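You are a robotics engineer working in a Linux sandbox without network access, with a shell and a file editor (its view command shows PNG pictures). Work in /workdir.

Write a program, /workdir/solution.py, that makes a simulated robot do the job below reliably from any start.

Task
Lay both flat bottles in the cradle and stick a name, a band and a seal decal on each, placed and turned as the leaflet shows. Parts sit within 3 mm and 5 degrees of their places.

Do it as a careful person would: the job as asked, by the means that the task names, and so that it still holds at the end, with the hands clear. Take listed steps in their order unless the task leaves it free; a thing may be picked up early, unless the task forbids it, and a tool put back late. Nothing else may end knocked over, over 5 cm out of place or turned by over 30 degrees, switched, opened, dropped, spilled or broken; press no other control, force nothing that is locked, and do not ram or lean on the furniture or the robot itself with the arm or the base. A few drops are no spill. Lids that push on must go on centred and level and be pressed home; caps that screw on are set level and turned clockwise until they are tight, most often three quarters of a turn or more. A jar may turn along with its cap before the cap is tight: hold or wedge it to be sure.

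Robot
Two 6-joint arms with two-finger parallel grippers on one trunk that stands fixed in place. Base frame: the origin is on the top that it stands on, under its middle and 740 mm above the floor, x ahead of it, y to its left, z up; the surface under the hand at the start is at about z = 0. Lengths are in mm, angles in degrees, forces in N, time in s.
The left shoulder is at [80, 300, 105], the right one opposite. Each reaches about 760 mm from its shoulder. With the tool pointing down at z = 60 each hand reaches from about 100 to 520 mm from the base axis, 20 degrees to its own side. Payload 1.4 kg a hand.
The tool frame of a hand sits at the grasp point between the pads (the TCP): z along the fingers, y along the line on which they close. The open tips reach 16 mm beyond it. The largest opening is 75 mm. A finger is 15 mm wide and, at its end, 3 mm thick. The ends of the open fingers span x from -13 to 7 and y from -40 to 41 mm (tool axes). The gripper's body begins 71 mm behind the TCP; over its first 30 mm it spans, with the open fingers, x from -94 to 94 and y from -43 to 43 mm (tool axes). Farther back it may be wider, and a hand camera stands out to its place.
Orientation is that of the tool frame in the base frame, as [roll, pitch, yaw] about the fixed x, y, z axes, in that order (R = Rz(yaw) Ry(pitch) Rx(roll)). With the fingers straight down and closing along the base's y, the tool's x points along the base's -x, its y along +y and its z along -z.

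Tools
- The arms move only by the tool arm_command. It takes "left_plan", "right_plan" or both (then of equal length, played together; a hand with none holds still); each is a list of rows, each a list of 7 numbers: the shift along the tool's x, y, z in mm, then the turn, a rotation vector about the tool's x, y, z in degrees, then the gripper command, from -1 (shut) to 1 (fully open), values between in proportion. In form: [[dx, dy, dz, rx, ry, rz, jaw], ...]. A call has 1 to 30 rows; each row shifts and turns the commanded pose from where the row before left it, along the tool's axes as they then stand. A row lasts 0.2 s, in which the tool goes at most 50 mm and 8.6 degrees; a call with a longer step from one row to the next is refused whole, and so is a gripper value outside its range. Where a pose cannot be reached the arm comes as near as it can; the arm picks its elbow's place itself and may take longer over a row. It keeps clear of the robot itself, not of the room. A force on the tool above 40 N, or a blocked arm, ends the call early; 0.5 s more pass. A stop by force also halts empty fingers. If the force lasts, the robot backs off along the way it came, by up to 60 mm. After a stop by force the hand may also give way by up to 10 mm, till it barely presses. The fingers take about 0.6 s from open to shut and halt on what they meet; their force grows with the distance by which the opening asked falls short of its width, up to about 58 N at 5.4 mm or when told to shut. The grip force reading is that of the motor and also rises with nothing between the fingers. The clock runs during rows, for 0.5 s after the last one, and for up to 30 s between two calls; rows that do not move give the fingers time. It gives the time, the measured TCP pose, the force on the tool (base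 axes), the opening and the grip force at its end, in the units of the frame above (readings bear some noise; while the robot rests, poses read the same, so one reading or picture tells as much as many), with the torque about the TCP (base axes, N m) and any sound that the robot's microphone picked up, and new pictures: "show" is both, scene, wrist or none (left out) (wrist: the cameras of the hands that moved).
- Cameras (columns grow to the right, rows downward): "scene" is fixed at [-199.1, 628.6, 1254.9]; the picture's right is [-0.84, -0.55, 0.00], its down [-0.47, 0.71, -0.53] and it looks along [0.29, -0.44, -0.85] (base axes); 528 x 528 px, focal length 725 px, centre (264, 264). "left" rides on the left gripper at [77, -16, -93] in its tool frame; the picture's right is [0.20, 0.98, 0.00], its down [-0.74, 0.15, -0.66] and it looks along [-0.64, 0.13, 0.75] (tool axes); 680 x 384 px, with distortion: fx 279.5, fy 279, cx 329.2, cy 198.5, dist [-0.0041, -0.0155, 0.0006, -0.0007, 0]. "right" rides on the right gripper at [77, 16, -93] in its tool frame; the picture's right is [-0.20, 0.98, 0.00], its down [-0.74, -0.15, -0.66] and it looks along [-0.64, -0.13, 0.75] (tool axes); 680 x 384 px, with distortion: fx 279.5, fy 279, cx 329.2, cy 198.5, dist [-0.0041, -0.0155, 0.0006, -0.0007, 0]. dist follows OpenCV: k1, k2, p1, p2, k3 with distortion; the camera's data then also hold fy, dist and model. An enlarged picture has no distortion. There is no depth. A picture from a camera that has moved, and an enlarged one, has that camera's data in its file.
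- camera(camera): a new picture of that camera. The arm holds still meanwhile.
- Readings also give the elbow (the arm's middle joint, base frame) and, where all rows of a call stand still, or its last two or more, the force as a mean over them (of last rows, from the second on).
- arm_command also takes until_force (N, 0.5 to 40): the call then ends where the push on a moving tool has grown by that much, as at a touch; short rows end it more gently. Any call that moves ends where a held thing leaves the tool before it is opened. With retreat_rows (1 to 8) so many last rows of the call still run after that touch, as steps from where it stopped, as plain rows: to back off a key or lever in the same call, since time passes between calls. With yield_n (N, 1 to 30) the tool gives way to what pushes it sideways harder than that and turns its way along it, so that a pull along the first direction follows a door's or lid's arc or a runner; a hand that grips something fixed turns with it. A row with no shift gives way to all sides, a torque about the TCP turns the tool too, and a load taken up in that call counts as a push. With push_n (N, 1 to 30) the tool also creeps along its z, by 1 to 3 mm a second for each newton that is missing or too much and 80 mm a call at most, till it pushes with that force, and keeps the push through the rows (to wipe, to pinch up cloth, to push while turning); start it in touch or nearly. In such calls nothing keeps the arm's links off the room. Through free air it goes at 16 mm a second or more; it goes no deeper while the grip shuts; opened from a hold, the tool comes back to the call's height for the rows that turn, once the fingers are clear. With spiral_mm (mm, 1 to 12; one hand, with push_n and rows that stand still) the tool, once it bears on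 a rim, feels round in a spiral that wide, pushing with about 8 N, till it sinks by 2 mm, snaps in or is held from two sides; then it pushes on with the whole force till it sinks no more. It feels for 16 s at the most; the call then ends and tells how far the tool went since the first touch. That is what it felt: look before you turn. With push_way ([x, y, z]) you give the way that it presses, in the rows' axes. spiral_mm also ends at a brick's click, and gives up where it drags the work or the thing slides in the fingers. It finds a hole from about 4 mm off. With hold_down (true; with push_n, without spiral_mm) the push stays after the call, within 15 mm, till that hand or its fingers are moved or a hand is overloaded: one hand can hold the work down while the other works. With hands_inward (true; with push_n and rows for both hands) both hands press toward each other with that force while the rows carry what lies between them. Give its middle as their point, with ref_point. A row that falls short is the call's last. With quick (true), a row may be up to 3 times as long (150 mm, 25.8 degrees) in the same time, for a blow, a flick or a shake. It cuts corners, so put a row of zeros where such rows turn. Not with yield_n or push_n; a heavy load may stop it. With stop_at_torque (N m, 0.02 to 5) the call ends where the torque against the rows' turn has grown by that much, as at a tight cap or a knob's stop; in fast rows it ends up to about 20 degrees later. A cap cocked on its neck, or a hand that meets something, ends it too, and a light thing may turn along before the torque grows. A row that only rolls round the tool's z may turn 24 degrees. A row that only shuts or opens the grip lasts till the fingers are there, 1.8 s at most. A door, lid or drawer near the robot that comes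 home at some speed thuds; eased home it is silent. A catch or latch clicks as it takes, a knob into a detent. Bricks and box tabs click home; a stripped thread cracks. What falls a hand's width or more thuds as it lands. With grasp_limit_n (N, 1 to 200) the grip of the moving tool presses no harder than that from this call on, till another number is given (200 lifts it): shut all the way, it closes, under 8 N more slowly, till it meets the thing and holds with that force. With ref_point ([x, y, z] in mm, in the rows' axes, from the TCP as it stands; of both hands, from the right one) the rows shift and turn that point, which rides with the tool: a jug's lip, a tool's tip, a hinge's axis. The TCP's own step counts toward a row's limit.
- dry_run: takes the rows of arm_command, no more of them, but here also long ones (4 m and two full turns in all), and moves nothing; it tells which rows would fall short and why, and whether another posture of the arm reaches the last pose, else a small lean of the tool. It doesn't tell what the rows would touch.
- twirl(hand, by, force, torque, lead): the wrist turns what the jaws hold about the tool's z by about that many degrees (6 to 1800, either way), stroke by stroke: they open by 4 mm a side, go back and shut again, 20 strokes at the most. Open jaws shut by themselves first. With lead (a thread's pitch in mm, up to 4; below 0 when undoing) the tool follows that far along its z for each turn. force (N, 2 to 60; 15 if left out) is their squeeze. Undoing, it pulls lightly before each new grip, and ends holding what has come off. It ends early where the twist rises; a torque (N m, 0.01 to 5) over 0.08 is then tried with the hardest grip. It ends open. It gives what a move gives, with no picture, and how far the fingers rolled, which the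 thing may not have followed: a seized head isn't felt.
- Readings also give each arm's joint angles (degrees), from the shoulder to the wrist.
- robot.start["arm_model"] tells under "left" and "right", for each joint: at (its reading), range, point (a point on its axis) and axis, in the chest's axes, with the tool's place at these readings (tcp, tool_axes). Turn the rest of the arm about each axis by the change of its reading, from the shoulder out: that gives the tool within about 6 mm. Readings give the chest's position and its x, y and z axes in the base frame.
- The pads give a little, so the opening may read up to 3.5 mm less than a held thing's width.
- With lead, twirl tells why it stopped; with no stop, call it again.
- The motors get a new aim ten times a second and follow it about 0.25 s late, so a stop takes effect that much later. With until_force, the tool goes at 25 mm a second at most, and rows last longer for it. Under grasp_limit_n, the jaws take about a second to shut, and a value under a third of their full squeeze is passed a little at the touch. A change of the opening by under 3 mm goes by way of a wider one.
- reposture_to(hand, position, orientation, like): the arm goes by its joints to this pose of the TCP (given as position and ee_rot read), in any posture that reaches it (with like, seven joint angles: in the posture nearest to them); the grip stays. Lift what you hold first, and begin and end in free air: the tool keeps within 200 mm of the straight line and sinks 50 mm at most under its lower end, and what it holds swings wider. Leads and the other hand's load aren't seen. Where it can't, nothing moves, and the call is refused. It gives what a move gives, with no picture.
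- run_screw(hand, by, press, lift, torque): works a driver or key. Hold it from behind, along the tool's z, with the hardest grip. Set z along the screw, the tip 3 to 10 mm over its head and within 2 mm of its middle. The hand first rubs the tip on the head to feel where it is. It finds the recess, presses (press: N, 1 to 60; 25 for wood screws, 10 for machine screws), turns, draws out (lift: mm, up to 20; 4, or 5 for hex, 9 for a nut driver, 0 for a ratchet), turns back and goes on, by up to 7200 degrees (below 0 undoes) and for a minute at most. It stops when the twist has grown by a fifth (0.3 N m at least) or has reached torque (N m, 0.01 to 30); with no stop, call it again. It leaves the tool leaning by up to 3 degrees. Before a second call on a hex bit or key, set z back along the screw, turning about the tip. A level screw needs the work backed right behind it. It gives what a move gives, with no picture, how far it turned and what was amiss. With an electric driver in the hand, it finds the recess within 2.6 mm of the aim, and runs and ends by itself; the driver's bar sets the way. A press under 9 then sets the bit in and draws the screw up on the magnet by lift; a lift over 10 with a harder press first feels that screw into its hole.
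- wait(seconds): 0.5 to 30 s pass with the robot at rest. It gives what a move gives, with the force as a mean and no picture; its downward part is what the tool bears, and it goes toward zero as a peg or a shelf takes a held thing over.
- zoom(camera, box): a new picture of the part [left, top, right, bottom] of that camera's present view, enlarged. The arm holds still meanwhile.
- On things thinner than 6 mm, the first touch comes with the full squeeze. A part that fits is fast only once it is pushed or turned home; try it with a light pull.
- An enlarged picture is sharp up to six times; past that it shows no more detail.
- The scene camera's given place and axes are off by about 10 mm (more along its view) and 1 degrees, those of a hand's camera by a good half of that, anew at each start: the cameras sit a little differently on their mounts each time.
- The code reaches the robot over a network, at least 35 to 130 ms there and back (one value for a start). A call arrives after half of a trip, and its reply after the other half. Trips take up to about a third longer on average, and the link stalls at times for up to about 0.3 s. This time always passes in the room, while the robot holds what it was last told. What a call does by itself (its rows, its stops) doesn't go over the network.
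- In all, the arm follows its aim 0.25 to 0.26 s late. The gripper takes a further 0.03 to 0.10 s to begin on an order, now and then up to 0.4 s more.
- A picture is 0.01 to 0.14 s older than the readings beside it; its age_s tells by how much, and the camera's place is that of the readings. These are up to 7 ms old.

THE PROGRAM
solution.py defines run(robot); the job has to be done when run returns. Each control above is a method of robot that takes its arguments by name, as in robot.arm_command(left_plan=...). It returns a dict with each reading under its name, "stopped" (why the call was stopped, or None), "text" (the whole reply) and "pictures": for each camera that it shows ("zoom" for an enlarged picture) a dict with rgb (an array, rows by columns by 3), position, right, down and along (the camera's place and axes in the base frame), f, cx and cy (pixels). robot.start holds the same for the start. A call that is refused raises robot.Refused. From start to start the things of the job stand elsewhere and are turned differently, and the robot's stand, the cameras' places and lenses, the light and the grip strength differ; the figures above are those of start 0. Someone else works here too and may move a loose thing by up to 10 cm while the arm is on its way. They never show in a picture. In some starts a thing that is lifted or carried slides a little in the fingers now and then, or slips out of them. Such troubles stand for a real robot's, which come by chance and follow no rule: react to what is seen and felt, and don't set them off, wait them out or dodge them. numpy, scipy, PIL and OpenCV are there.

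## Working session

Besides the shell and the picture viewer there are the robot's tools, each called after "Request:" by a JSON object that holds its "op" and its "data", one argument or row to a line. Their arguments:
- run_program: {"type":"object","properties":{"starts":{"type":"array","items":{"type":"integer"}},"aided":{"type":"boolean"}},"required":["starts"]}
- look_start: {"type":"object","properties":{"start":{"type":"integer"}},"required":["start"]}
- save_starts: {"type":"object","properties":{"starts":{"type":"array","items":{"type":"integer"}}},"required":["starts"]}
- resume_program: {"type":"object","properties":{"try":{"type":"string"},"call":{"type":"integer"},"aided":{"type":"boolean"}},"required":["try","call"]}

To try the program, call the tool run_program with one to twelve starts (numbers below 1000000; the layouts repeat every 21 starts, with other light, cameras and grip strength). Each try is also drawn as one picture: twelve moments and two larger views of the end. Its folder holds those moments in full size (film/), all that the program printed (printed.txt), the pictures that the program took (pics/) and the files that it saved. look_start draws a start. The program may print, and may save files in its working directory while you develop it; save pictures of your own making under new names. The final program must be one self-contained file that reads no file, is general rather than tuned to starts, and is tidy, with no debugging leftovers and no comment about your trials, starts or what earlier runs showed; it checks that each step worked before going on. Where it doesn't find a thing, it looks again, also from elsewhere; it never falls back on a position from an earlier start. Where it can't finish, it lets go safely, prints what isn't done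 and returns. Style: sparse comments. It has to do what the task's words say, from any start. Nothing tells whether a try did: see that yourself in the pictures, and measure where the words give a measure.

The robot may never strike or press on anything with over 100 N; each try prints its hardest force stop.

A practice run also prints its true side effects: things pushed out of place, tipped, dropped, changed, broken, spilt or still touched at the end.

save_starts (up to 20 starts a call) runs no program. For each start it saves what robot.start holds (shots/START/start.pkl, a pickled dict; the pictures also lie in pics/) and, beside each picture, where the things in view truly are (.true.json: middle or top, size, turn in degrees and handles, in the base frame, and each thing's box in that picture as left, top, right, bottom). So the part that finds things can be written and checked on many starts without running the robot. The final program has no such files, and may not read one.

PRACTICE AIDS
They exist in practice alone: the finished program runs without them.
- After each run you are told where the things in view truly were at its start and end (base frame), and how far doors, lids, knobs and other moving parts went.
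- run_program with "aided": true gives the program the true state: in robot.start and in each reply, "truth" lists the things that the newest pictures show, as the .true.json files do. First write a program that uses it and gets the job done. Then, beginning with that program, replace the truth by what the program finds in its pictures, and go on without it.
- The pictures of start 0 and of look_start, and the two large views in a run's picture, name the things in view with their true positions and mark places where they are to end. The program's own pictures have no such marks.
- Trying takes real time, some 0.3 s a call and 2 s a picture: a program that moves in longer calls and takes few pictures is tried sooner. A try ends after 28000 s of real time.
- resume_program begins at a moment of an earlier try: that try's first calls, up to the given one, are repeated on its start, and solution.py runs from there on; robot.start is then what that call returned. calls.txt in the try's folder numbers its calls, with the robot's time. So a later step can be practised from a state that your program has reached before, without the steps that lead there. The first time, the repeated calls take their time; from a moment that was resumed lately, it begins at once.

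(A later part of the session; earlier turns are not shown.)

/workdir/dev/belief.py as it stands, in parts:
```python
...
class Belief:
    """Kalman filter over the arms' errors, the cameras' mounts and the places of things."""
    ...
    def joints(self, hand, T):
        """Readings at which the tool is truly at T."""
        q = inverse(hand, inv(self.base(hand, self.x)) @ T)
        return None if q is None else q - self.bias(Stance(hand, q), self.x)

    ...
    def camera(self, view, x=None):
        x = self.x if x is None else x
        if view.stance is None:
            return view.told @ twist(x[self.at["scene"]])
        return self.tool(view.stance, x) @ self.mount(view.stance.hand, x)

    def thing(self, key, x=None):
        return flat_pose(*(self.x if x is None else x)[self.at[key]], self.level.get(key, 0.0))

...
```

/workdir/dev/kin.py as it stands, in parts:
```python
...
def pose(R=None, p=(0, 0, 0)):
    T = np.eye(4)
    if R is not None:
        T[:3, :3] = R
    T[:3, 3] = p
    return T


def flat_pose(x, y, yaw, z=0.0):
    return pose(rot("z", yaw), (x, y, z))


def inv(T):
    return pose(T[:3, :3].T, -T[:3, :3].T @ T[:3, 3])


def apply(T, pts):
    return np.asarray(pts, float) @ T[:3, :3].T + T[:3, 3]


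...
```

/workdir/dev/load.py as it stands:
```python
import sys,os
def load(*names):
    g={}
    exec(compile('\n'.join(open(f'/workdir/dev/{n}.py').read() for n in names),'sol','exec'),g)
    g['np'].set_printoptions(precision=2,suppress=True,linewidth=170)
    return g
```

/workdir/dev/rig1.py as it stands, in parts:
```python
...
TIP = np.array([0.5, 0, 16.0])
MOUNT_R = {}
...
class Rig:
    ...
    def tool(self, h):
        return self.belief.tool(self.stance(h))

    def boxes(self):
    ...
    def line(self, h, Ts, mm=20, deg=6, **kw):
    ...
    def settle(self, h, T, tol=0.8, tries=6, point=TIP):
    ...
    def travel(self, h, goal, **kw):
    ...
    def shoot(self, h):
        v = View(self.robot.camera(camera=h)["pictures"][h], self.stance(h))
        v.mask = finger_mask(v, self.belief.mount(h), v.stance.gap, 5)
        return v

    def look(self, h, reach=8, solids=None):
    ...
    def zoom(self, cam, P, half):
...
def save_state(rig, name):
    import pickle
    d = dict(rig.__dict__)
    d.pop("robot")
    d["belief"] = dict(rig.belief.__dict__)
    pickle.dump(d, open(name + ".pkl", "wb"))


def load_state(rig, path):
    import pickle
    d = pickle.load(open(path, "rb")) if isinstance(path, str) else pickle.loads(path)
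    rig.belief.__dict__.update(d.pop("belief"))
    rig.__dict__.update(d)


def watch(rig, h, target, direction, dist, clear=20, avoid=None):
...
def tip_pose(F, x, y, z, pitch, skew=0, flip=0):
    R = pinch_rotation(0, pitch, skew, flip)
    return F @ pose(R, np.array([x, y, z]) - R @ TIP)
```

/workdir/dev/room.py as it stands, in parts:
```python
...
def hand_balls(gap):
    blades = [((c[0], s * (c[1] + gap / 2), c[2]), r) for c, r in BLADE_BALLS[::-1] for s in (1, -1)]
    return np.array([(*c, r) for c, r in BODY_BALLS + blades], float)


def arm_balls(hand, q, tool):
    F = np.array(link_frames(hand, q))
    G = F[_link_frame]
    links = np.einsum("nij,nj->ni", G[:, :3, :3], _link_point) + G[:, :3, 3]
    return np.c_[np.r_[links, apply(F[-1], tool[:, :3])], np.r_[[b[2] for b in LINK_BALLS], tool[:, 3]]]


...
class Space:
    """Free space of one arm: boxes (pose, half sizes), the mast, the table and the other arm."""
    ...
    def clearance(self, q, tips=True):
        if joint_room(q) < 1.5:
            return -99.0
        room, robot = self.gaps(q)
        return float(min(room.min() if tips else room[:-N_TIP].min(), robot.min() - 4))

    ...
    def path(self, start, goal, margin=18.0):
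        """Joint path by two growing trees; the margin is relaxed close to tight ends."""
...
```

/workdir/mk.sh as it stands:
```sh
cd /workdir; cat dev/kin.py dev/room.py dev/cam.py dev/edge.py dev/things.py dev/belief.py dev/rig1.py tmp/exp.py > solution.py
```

View /workdir/tmp/a.png

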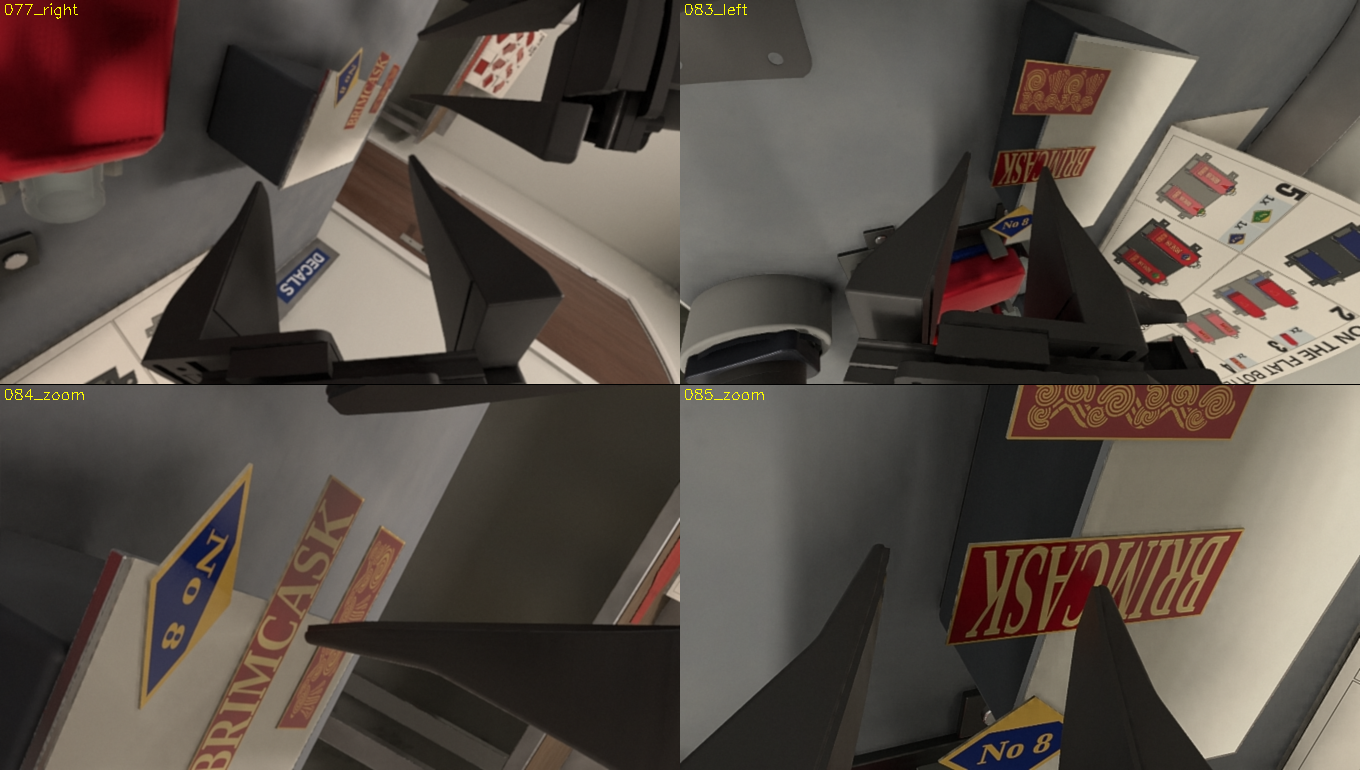

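```bash
cd /workdir && cat runs/013_start4/pics/084_zoom.json; cat tmp/grid.py; cat > tmp/up.py <<'EOF'
"""up.py out.png ncols size files... : turn each picture so that world up is up, crop square"""
import sys,json,cv2,numpy as np,os
out,nc,size=sys.argv[1],int(sys.argv[2]),int(sys.argv[3]); tiles=[]
for f in sys.argv[4:]:
    im=cv2.imread(f); j=json.load(open(f[:-4]+'.json'))
    r,d,a=(np.array(j[k]) for k in ('right','down','along'))
    H,W=im.shape[:2]
    ray=a+r*(W/2-j['cx'])/j['f']+d*(H/2-j['cy'])/j['f']
    p=ray*200; q=p+np.array([0,0,1.])
    uv=lambda p:np.array([p@r,p@d])/(p@a)
    u=uv(q)-uv(p); ang=np.degrees(np.arctan2(u[0],-u[1]))
    s=size/(H*1.25)
    M=cv2.getRotationMatrix2D((W/2,H/2),ang,s); M[:,2]+=(size/2-W/2,size/2-H/2)
    t=cv2.warpAffine(im,M,(size,size),flags=cv2.INTER_AREA)
    t=np.clip(255*(t/255.)**0.75,0,255).astype(np.uint8)
    cv2.putText(t,os.path.basename(f)[:-4],(3,14),0,0.5,(0,255,255),1); tiles.append(t)
while len(tiles)%nc: tiles.append(np.zeros_like(tiles[0]))
cv2.imwrite(out,np.vstack([np.hstack(tiles[i:i+nc]) for i in range(0,len(tiles),nc)]))
EOF
cat > tmp/exp.py <<'EOF'
def run(robot):
    np.set_printoptions(precision=2,suppress=True,linewidth=170)
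    rig=Rig(robot); load_state(rig,'/workdir/runs/013_start4/s2.pkl'); B=rig.belief
    h,o='left','right'
    F=B.thing(('feeder',h)); al=65; sa,ca=math.sin(math.radians(al)),math.cos(math.radians(al))
    P=lambda x,z,g: tip_pose(F,x+g/2*sa,3,z+g/2*ca,al)
    tg=apply(F,(-45,3,88))
    Z=lambda t=tg: rig.zoom(o,t,42)
    for x,z,g in ((-60,66,36),(-57,70,36),(-54,77,36),(-53,77,18),(-53,77,0)):
        rig.line(h,P(x,z,g),mm=3,gap=g); rig.settle(h,P(x,z,g),tol=1.0,tries=3); Z()
        print(rig.r[h+'_finger_gap'],rig.r[h+'_gripper_force'],rig.r[h+'_ft_force'])
    rig.zoom(h,tg-(0,0,10),35)
    save_state(rig,'s3')
    for x,z in ((-49,85),(-42,95),(-32,105),(-22,115),(-22,135)):
        r=rig.line(h,P(x,z,0),mm=4); print(x,z,apply(inv(F)@rig.tool(h),TIP),r[h+'_ft_force'],r[h+'_finger_gap']); Z(apply(F,(-25,3,98)))
    rig.shoot(h)
    rig.zoom(h,apply(rig.tool(h),TIP+(0,0,20)),40)
    save_state(rig,'s4')
EOF
sh mk.sh
```

```text
{"position": [177.0, -20.6, 143.0], "right": [-0.4283, 0.476, 0.768], "down": [0.7534, -0.2812, 0.5944], "along": [0.499, 0.8332, -0.2382], "f": 1121.3, "cx": 117.1, "cy": 684.4, "age_s": 0.043}import sys,cv2,numpy as np
out=sys.argv[1]; n=int(sys.argv[2]); fs=sys.argv[3:]
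ims=[cv2.imread(f) for f in fs]
h=max(i.shape[0] for i in ims); w=max(i.shape[1] for i in ims)
P=[]
for f,i in zip(fs,ims):
    c=np.zeros((h,w,3),np.uint8); c[:i.shape[0],:i.shape[1]]=i
    cv2.putText(c,f.split('/')[-1][:-4],(3,14),0,0.5,(0,255,255),1)
    P.append(c)
while len(P)%n: P.append(np.zeros((h,w,3),np.uint8))
cv2.imwrite(out,np.vstack([np.hstack(P[k:k+n]) for k in range(0,len(P),n)]))
```

Request:
{"op": "resume_program", "data": {
  "try": "013_start4",
  "call": 71,
  "aided": true
}}

```text
start 4: the program ran to its end; ended at 111 s after 37 calls; force stops 0; side effects: dc name is still touched; picture: runs/014_start4/film.png
truly, at the start (base frame, mm): flat red bottle middle [314.0, 345.0, 17.0], turned -78.0 degrees; band decal middle [194.0, 223.0, 75.0], turned -4.0 degrees; name decal middle [197.0, 182.0, 75.0], turned -94.0 degrees; blue seal decal middle [187.0, 138.0, 75.0], turned -4.0 degrees; flat red bottle middle [270.0, -455.0, 17.0], turned -71.0 degrees; band decal middle [266.0, -183.0, 75.0], turned -7.0 degrees; name decal middle [267.0, -225.0, 75.0], turned -97.0 degrees; green seal decal middle [255.0, -269.0, 75.0], turned -7.0 degrees; decal feeder middle [299.0, -232.0, 38.0], turned -97.0 degrees; name decal carton middle [560.0, -390.0, 35.0], turned -87.0 degrees; decal feeder middle [229.0, 176.0, 38.0], turned -94.0 degrees; leaflet middle [512.0, -58.0, 133.0], turned -87.0 degrees; decal squeegee middle [315.0, -60.0, 30.0], turned -90.0 degrees; seal decal carton middle [550.0, -565.0, 35.0], turned -95.0 degrees
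truly, at the end (base frame, mm): flat red bottle middle [167.0, 8.0, 43.0], turned -90.0 degrees; band decal middle [194.0, 223.0, 75.0], turned -4.0 degrees; name decal middle [214.0, 181.0, 119.0], turned -95.0 degrees; blue seal decal middle [187.0, 138.0, 75.0], turned -4.0 degrees; flat red bottle middle [169.0, -128.0, 43.0], turned -90.0 degrees; band decal middle [266.0, -183.0, 75.0], turned -7.0 degrees; name decal middle [267.0, -225.0, 75.0], turned -97.0 degrees; green seal decal middle [255.0, -269.0, 75.0], turned -7.0 degrees; decal feeder middle [229.0, 176.0, 38.0], turned -94.0 degrees; decal squeegee middle [315.0, -60.0, 30.0], turned -90.0 degrees; leaflet middle [512.0, -58.0, 133.0], turned -87.0 degrees; decal feeder middle [299.0, -232.0, 38.0], turned -97.0 degrees
  settle 2 [-0.4 -0.   0.1]
35.9 0.1 [-0.7, 0.9, -0.8]
  settle 2 [-0.2 -0.1 -0.4]
35.9 1.0 [-2.1, 1.4, -0.6]
  settle 2 [-0.1  0.4 -0.1]
35.9 0.1 [0.4, 0.1, 0.2]
  settle 2 [ 0.2 -1.3  0.9]
17.8 0.1 [-0.1, 0.3, -0.6]
  settle 2 [ 0.1 -1.3  0.3]
0.0 48.8 [0.4, 0.4, -0.5]
-49 85 [-49.37   3.43  83.56] [-1.4, 0.7, -0.8] 0.0
-42 95 [-41.13   3.74  92.86] [-0.3, 0.1, -1.3] 0.0
-32 105 [-31.6    4.52 103.4 ] [-0.8, 0.4, -0.4] 0.0
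-22 115 [-21.62   3.51 113.62] [-0.9, 1.0, -0.2] 0.0
-22 135 [-20.8    4.83 133.32] [-0.9, 0.1, -0.5] 0.0
```

```bash
cd /workdir/runs/014_start4/pics; ls *.png | tr '\n' ' '; python3 /workdir/tmp/up.py /workdir/tmp/a.png 4 400 $(ls *zoom.png)
```

```text
086_zoom.png 091_zoom.png 096_zoom.png 102_zoom.png 108_zoom.png 114_zoom.png 115_zoom.png 117_zoom.png 119_zoom.png 121_zoom.png 124_zoom.png 126_zoom.png 127_left.png 128_zoom.png 
```

View /workdir/tmp/a.png

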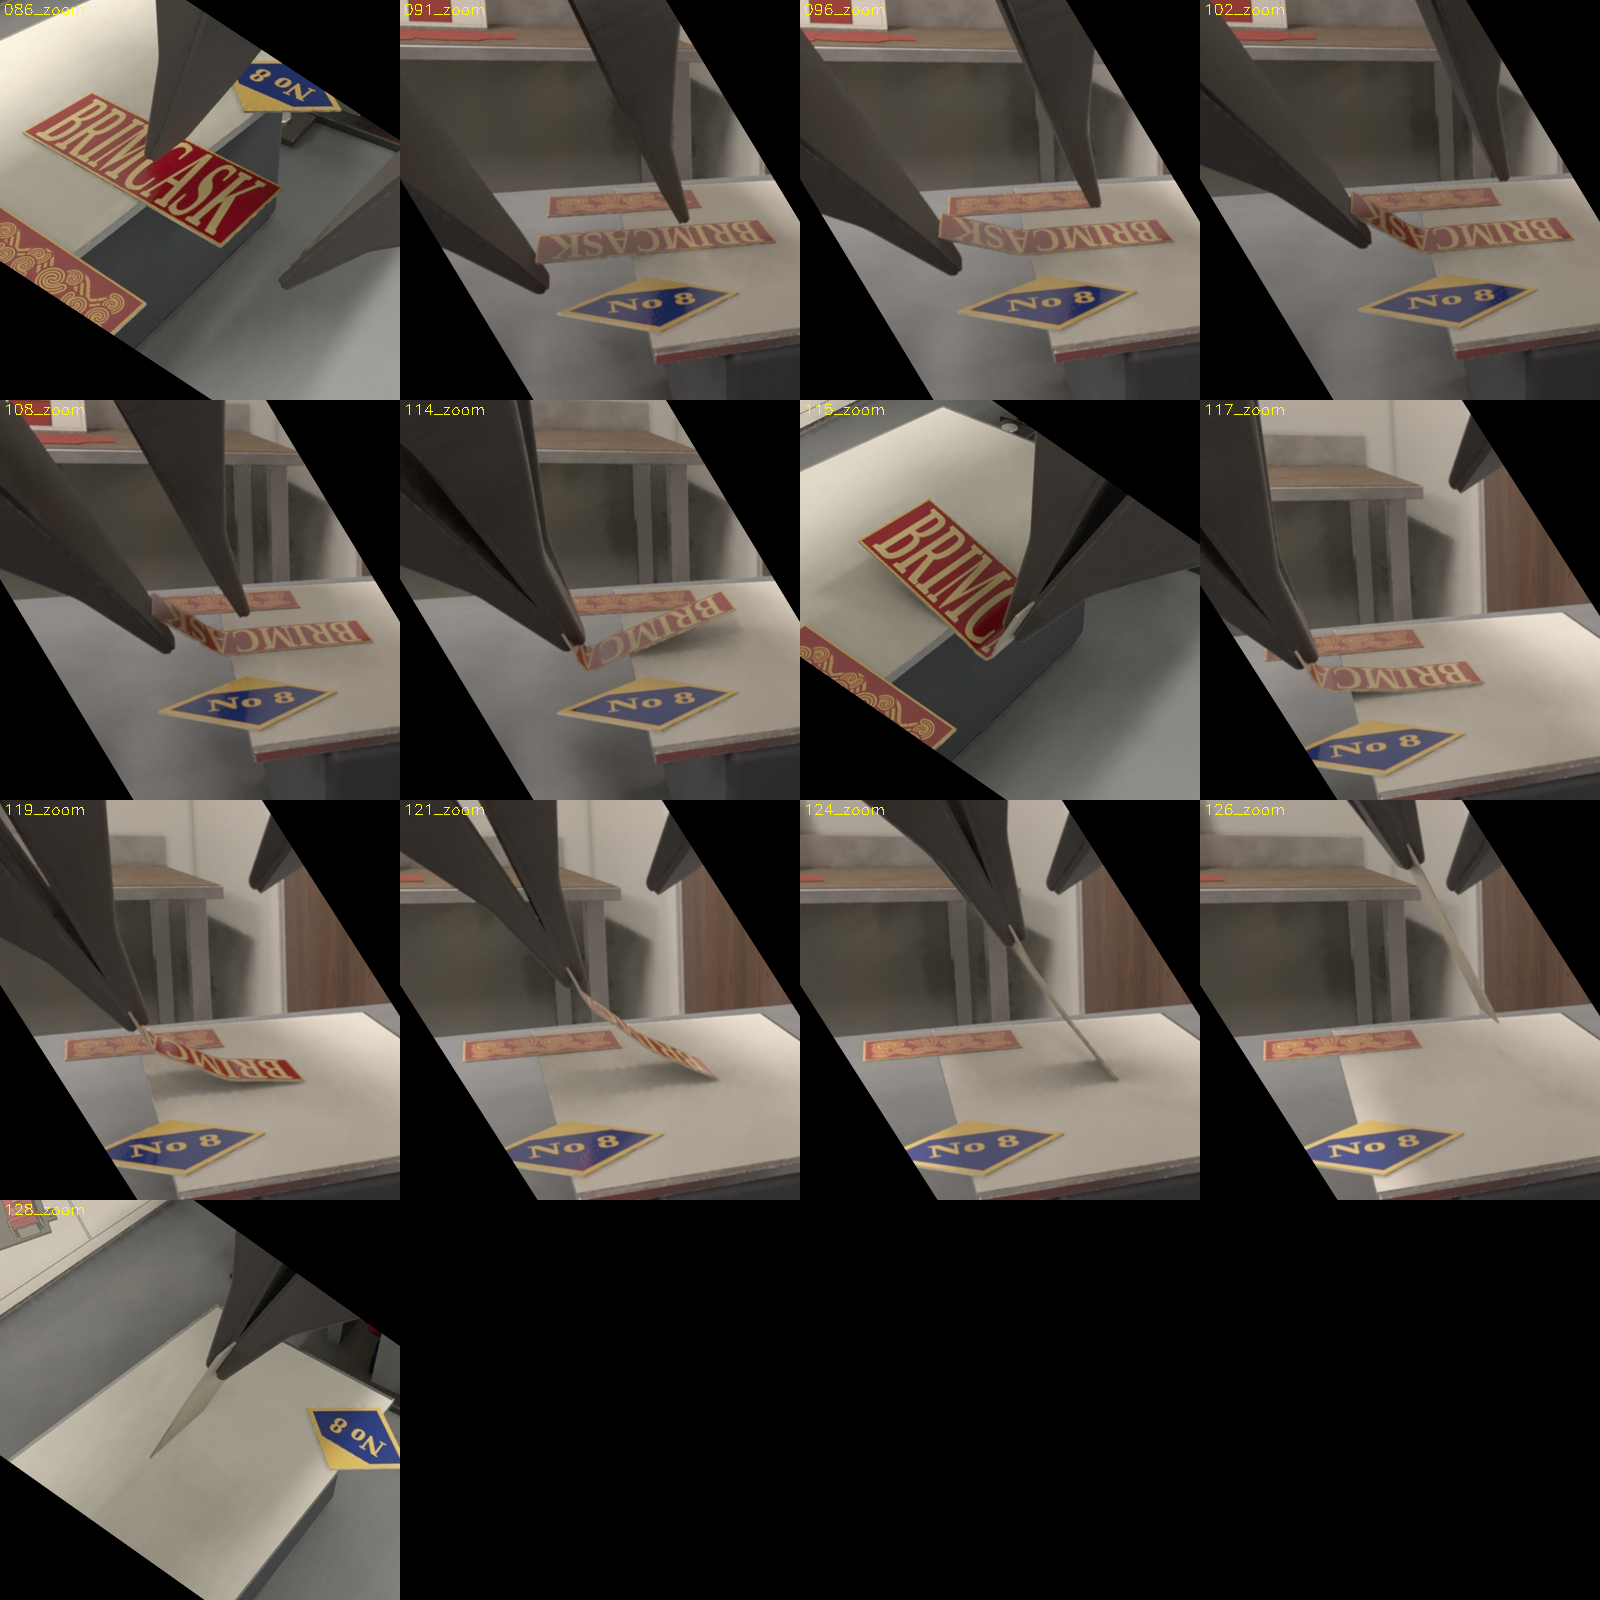

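```bash
cd /workdir && cat > tmp/d3.py <<'EOF'
import sys; sys.path.insert(0,'dev')
from load import load; globals().update(load('kin','room','cam','edge','things','belief','rig1'))
rig=Rig.__new__(Rig); rig.belief=Belief(MOUNT_R); load_state(rig,'runs/014_start4/s4.pkl'); B=rig.belief
h='left'
F=flat_pose(168,8,0); sp=Space(h,rig.boxes(),None,hand_balls(10))
for al in (35,45,55,60,65,70,80,90):
    out=[]
    for x,z in ((-51,63),(-41,63),(-25,90),(-10,110)):
        q=B.joints(h,tip_pose(F,x,0,z,al,0,0))
        out.append(-99 if q is None else round(sp.clearance(q,False)))
    print(al,out,q)
print(rig.q('right'))
EOF
python3 tmp/d3.py; tail -3 runs/014_start4/calls.txt
```

```text
35 [-27, -23, -8, 8] [ 98.18  19.14  97.67  72.96 142.11  10.67]
45 [-13, -6, 14, 33] [ 94.65  15.76  96.42  71.03 132.7    3.5 ]
55 [11, 20, 41, 62] [ 90.44  13.81  94.36  70.87 122.85  -2.36]
60 [20, 29, 55, 75] [ 88.13  13.33  93.11  71.28 117.82  -5.02]
65 [28, 36, 62, 82] [ 85.71  13.18  91.72  71.95 112.74  -7.56]
70 [36, 38, 64, 84] [ 83.22  13.34  90.23  72.87 107.66 -10.04]
80 [41, 41, 68, 87] [ 78.12  14.61  86.94  75.4   97.57 -14.9 ]
90 [43, 42, 69, 89] [ 73.08  17.06  83.3   78.81  87.78 -19.81]
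[ 49.1    9.48 114.    13.42  51.45  24.03]
106 110.5 s zoom
107 110.5 s camera
108 110.6 s zoom
```

View /workdir/runs/014_start4/film.png

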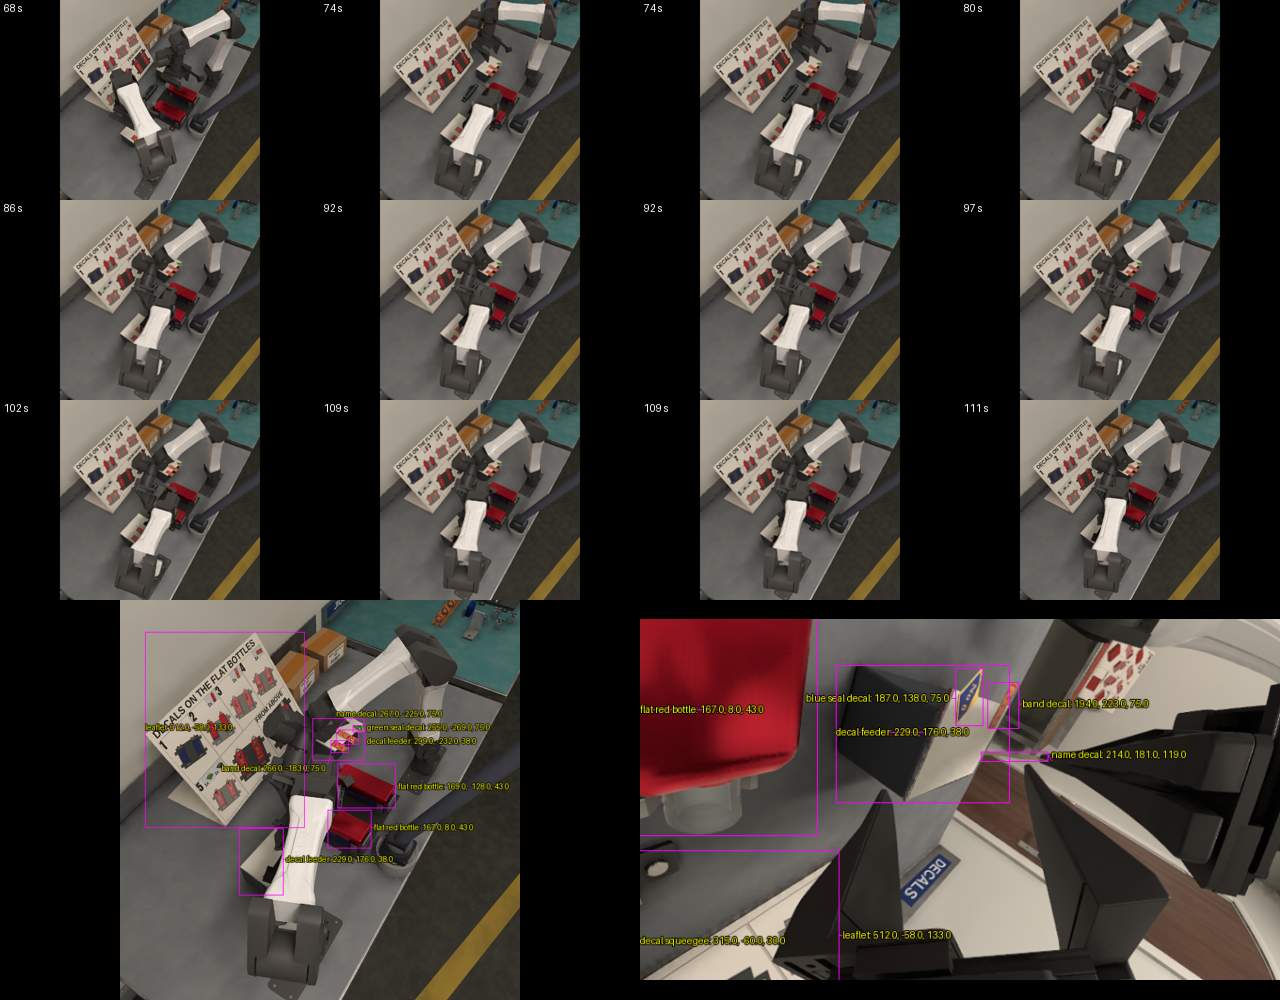

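```bash
cd /workdir && cat >> dev/rig1.py <<'EOF'


def bow(pitch, end):
    """Reach and height, per unit length, of a strip clamped at `pitch` whose end is pushed up to the slope `end`."""
    if end >= pitch:
        return math.cos(math.radians(pitch)), math.sin(math.radians(pitch))
    u = (np.arange(60) + 0.5) / 60
    angle = np.radians(end + (pitch - end) * u * u)
    ds = u / np.sqrt(np.sin(angle) - math.sin(math.radians(end)))
    return (ds * np.cos(angle)).sum() / ds.sum(), (ds * np.sin(angle)).sum() / ds.sum()
EOF
cat > tmp/exp.py <<'EOF'
def run(robot):
    np.set_printoptions(precision=2,suppress=True,linewidth=170)
    rig=Rig(robot); load_state(rig,'/workdir/runs/014_start4/s4.pkl'); B=rig.belief
    h,o='left','right'
    rig.left_on[h]=['band','seal']
    F=flat_pose(167.5,8,0); al=60; sa,ca=math.sin(math.radians(al)),math.cos(math.radians(al)); L=46
    P=lambda x,z,g=0: tip_pose(F,x+g/2*sa,0,z+g/2*ca,al)
    tg=apply(F,(-22,0,76))
    goal=B.joints(h,P(9-L*ca,60+L*sa+25))
    avoid=np.r_[arm_balls(h,goal,hand_balls(20)),arm_balls(h,B.joints(h,P(-40,63)),hand_balls(20))]
    rig.travel(o,watch(rig,o,tg,(-0.15,1,-0.4),220,avoid=avoid)); rig.look(o)
    rig.line(h,pose(None,(0,0,25))@rig.tool(h))
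    rig.travel(h,goal); rig.look(h)
    Z=lambda t=tg: rig.zoom(o,t,45)
    T=P(9-L*ca,60+L*sa+5)
    rig.line(h,T,mm=5); rig.settle(h,T); Z(); rig.zoom(h,tg,45)
    print([(t['name'],t['centre'],t['yaw']) for t in robot.camera(camera=o)['truth'] if 'name d' in t['name']])
    save_state(rig,'s5')
    for e in (60,48,35,20,0):
        X,Zh=bow(al,e); T=P(9-L*X,60+L*Zh)
        rig.line(h,T,mm=3); rig.settle(h,T,tol=1,tries=2); Z()
    for z in (10,6):
        T=P(9-L+0.325*z,60+z); rig.line(h,T,mm=3); rig.settle(h,T,tol=1,tries=2); Z()
    save_state(rig,'s6')
    x=9-L+2
    for x,z,g in ((x,66,10),(x-6,66,10),(x-14,66,10),(x-24,72,10)):
        rig.line(h,P(x,z,g),mm=3,gap=g); Z()
    rig.zoom(h,tg,45)
    save_state(rig,'s7')
EOF
sh mk.sh
```

```text
(no output)
```

Request:
{"op": "resume_program", "data": {
  "try": "014_start4",
  "call": 108,
  "aided": true
}}

```text
start 4: the program ran to its end; ended at 145 s after 45 calls; force stops 0; side effects: none; picture: runs/015_start4/film.png
truly, at the start (base frame, mm): flat red bottle middle [314.0, 345.0, 17.0], turned -78.0 degrees; band decal middle [194.0, 223.0, 75.0], turned -4.0 degrees; name decal middle [197.0, 182.0, 75.0], turned -94.0 degrees; blue seal decal middle [187.0, 138.0, 75.0], turned -4.0 degrees; flat red bottle middle [270.0, -455.0, 17.0], turned -71.0 degrees; band decal middle [266.0, -183.0, 75.0], turned -7.0 degrees; name decal middle [267.0, -225.0, 75.0], turned -97.0 degrees; green seal decal middle [255.0, -269.0, 75.0], turned -7.0 degrees; decal feeder middle [299.0, -232.0, 38.0], turned -97.0 degrees; name decal carton middle [560.0, -390.0, 35.0], turned -87.0 degrees; decal feeder middle [229.0, 176.0, 38.0], turned -94.0 degrees; leaflet middle [512.0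, -58.0, 133.0], turned -87.0 degrees; decal squeegee middle [315.0, -60.0, 30.0], turned -90.0 degrees; seal decal carton middle [550.0, -565.0, 35.0], turned -95.0 degrees
truly, at the end (base frame, mm): flat red bottle middle [167.0, 8.0, 43.0], turned -90.0 degrees; band decal middle [194.0, 223.0, 75.0], turned -4.0 degrees; name decal middle [146.0, 9.0, 60.0], turned -90.0 degrees; blue seal decal middle [187.0, 138.0, 75.0], turned -4.0 degrees; flat red bottle middle [169.0, -128.0, 43.0], turned -90.0 degrees; name decal middle [267.0, -225.0, 75.0], turned -97.0 degrees; green seal decal middle [255.0, -269.0, 75.0], turned -7.0 degrees; decal squeegee middle [315.0, -60.0, 30.0], turned -90.0 degrees; decal feeder middle [299.0, -232.0, 38.0], turned -97.0 degrees; decal feeder middle [229.0, 176.0, 38.0], turned -94.0 degrees; leaflet middle [512.0, -58.0, 133.0], turned -87.0 degrees
look right {'cradle': [45, 188], ('feeder', 'left'): [33, 51]} 1.0 [-0.5 -0.3 -0.7]
look left {'cradle': [167, 358], ('feeder', 'right'): [0, 13]} 1.3 [-0.4  0.3 -0.5]
  settle 1 [ 0.2 -0.   0.4]
[('name decal', [161.0, 7.0, 91.0], -91.0), ('name decal', [267.0, -225.0, 75.0], -97.0)]
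  settle 1 [-0.6 -0.6  1.1]
  settle 1 [ 0.4  0.  -0.8]
  settle 1 [-0.1 -0.9  0.2]
  settle 1 [-0.1 -1.2  2.7]
  settle 1 [ 0.9 -0.9  1.8]
  settle 1 [-0.3 -0.8  1. ]
  settle 1 [-1.2 -1.3  0.1]
```

```bash
cd /workdir/runs/015_start4/pics; ls *.png | tr '\n' ' '; python3 /workdir/tmp/up.py /workdir/tmp/a.png 4 400 $(ls *zoom.png | tail -15)
```

```text
129_zoom.png 132_right.png 135_left.png 138_zoom.png 139_zoom.png 140_right.png 145_zoom.png 148_zoom.png 151_zoom.png 156_zoom.png 160_zoom.png 165_zoom.png 169_zoom.png 171_zoom.png 173_zoom.png 176_zoom.png 178_zoom.png 179_zoom.png 
```

View /workdir/tmp/a.png

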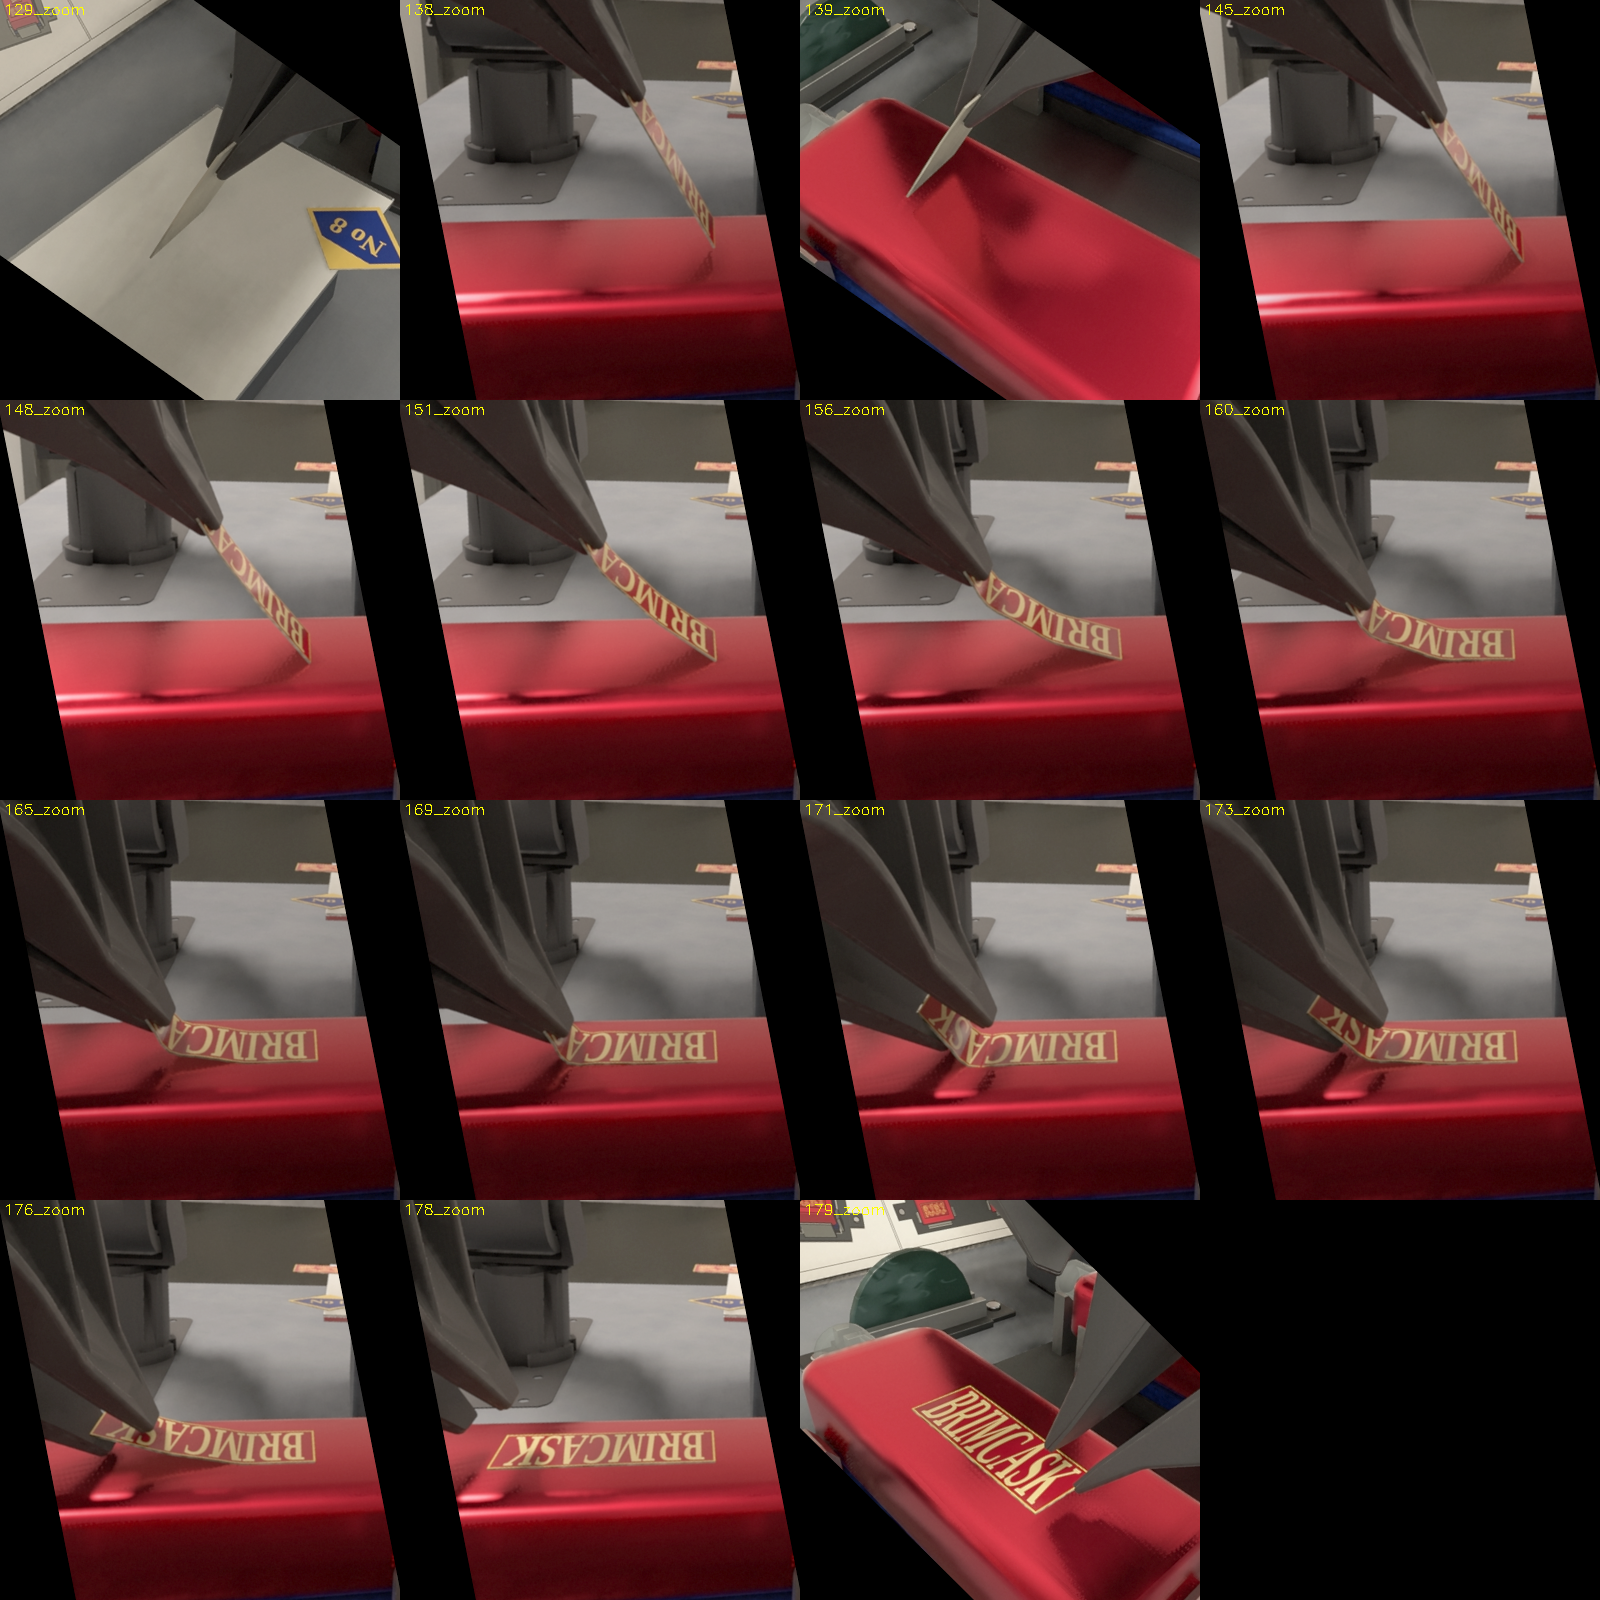

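```bash
cd /workdir/runs; for d in 002_start1 003_start8 004_start3 005_start18; do echo $d; ls $d/pics/*.png | xargs -n1 basename | tr '\n' ' '; echo; done
```

```text
002_start1
000_left.png 000_right.png 000_scene.png 
003_start8
000_left.png 000_right.png 000_scene.png 001_zoom.png 002_zoom.png 003_zoom.png 004_zoom.png 005_zoom.png 006_zoom.png 007_zoom.png 008_zoom.png 009_zoom.png 010_zoom.png 
004_start3
000_left.png 000_right.png 000_scene.png 054_left.png 056_left.png 057_left.png 058_left.png 059_left.png 060_left.png 061_zoom.png 062_zoom.png 
005_start18
000_left.png 000_right.png 000_scene.png 005_zoom.png 009_zoom.png 012_zoom.png 015_zoom.png 019_zoom.png 022_zoom.png 
```

```bash
cd /workdir/runs; python3 ../tmp/grid.py ../tmp/a.png 3 003_start8/pics/00[1-9]_zoom.png
```

```text
(no output)
```

View /workdir/tmp/a.png

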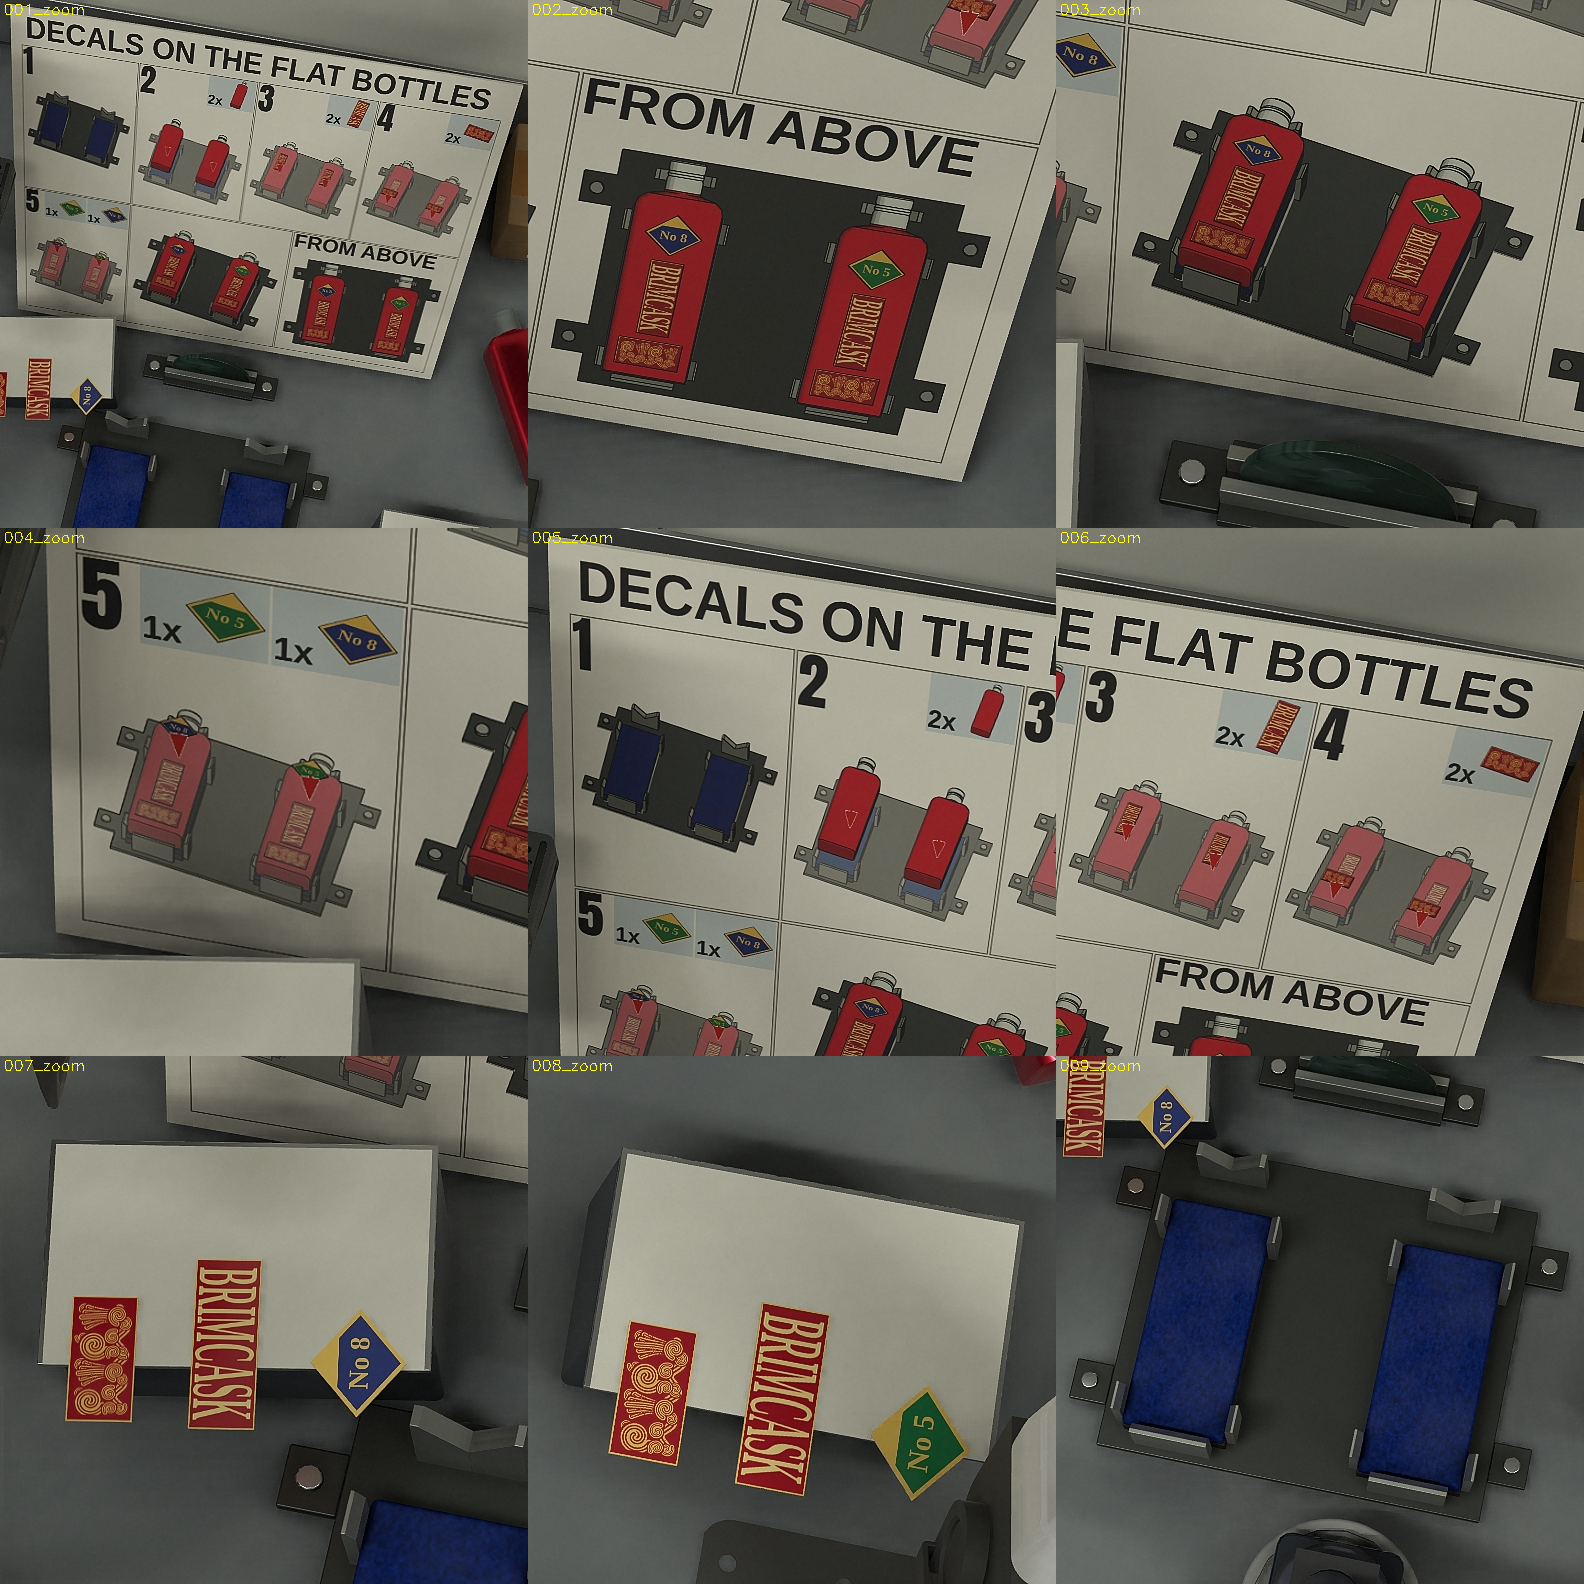

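```bash
cd /workdir && tail -48 runs/015_start4/calls.txt | tr '\n' ';'
cat > tmp/exp.py <<'EOF'
def run(robot):
    np.set_printoptions(precision=2,suppress=True,linewidth=170)
    rig=Rig(robot); load_state(rig,'/workdir/runs/015_start4/s6.pkl'); B=rig.belief
    h,o='left','right'
    F=flat_pose(167.5,8,0); al=60; sa,ca=math.sin(math.radians(al)),math.cos(math.radians(al)); L=46
    P=lambda x,z,y=0: tip_pose(F,x,y,z,al)
    tg=apply(F,(-22,0,76))
    def Z():
        r=rig.zoom(o,tg,45)
        print([(t['centre'],t['yaw']) for t in r['truth'] if 'name d' in t['name']], apply(inv(F)@rig.tool(h),TIP), rig.r[h+'_ft_force'])
    x=9-L+2
    Z(); rig.zoom(h,tg-(0,0,12),40)
    for p in ((x-3,66,0),(x-3,66,4),(x,66,0),(x+3,75,0),(x+8,85,0),(x+16,95,0),(x+26,104,0),(x+30,112,0),(x+30,122,0)):
        rig.line(h,P(*p),mm=2); rig.settle(h,P(*p),tol=1,tries=2); Z()
EOF
sh mk.sh
```

```text
106 110.5 s zoom;107 110.5 s camera;108 110.6 s zoom;109 114.7 s arm_command;110 114.7 s camera;111 115.8 s arm_command;112 118.0 s arm_command;113 118.0 s camera;114 119.5 s arm_command;115 120.5 s arm_command;116 120.5 s zoom;117 120.6 s zoom;118 120.7 s camera;119 121.4 s arm_command;120 122.4 s arm_command;121 123.3 s arm_command;122 123.4 s zoom;123 124.4 s arm_command;124 125.3 s arm_command;125 125.4 s zoom;126 126.3 s arm_command;127 127.3 s arm_command;128 127.3 s zoom;129 128.3 s arm_command;130 129.3 s arm_command;131 130.2 s arm_command;132 130.3 s zoom;133 131.4 s arm_command;134 132.4 s arm_command;135 133.4 s arm_command;136 133.4 s zoom;137 134.4 s arm_command;138 135.3 s arm_command;139 136.3 s arm_command;140 136.4 s zoom;141 137.5 s arm_command;142 138.5 s arm_command;143 139.4 s arm_command;144 139.5 s zoom;145 140.7 s arm_command;146 140.7 s zoom;147 141.9 s arm_command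;148 141.9 s zoom;149 143.1 s arm_command;150 143.2 s zoom;151 144.5 s arm_command;152 144.6 s zoom;153 144.6 s zoom;
```

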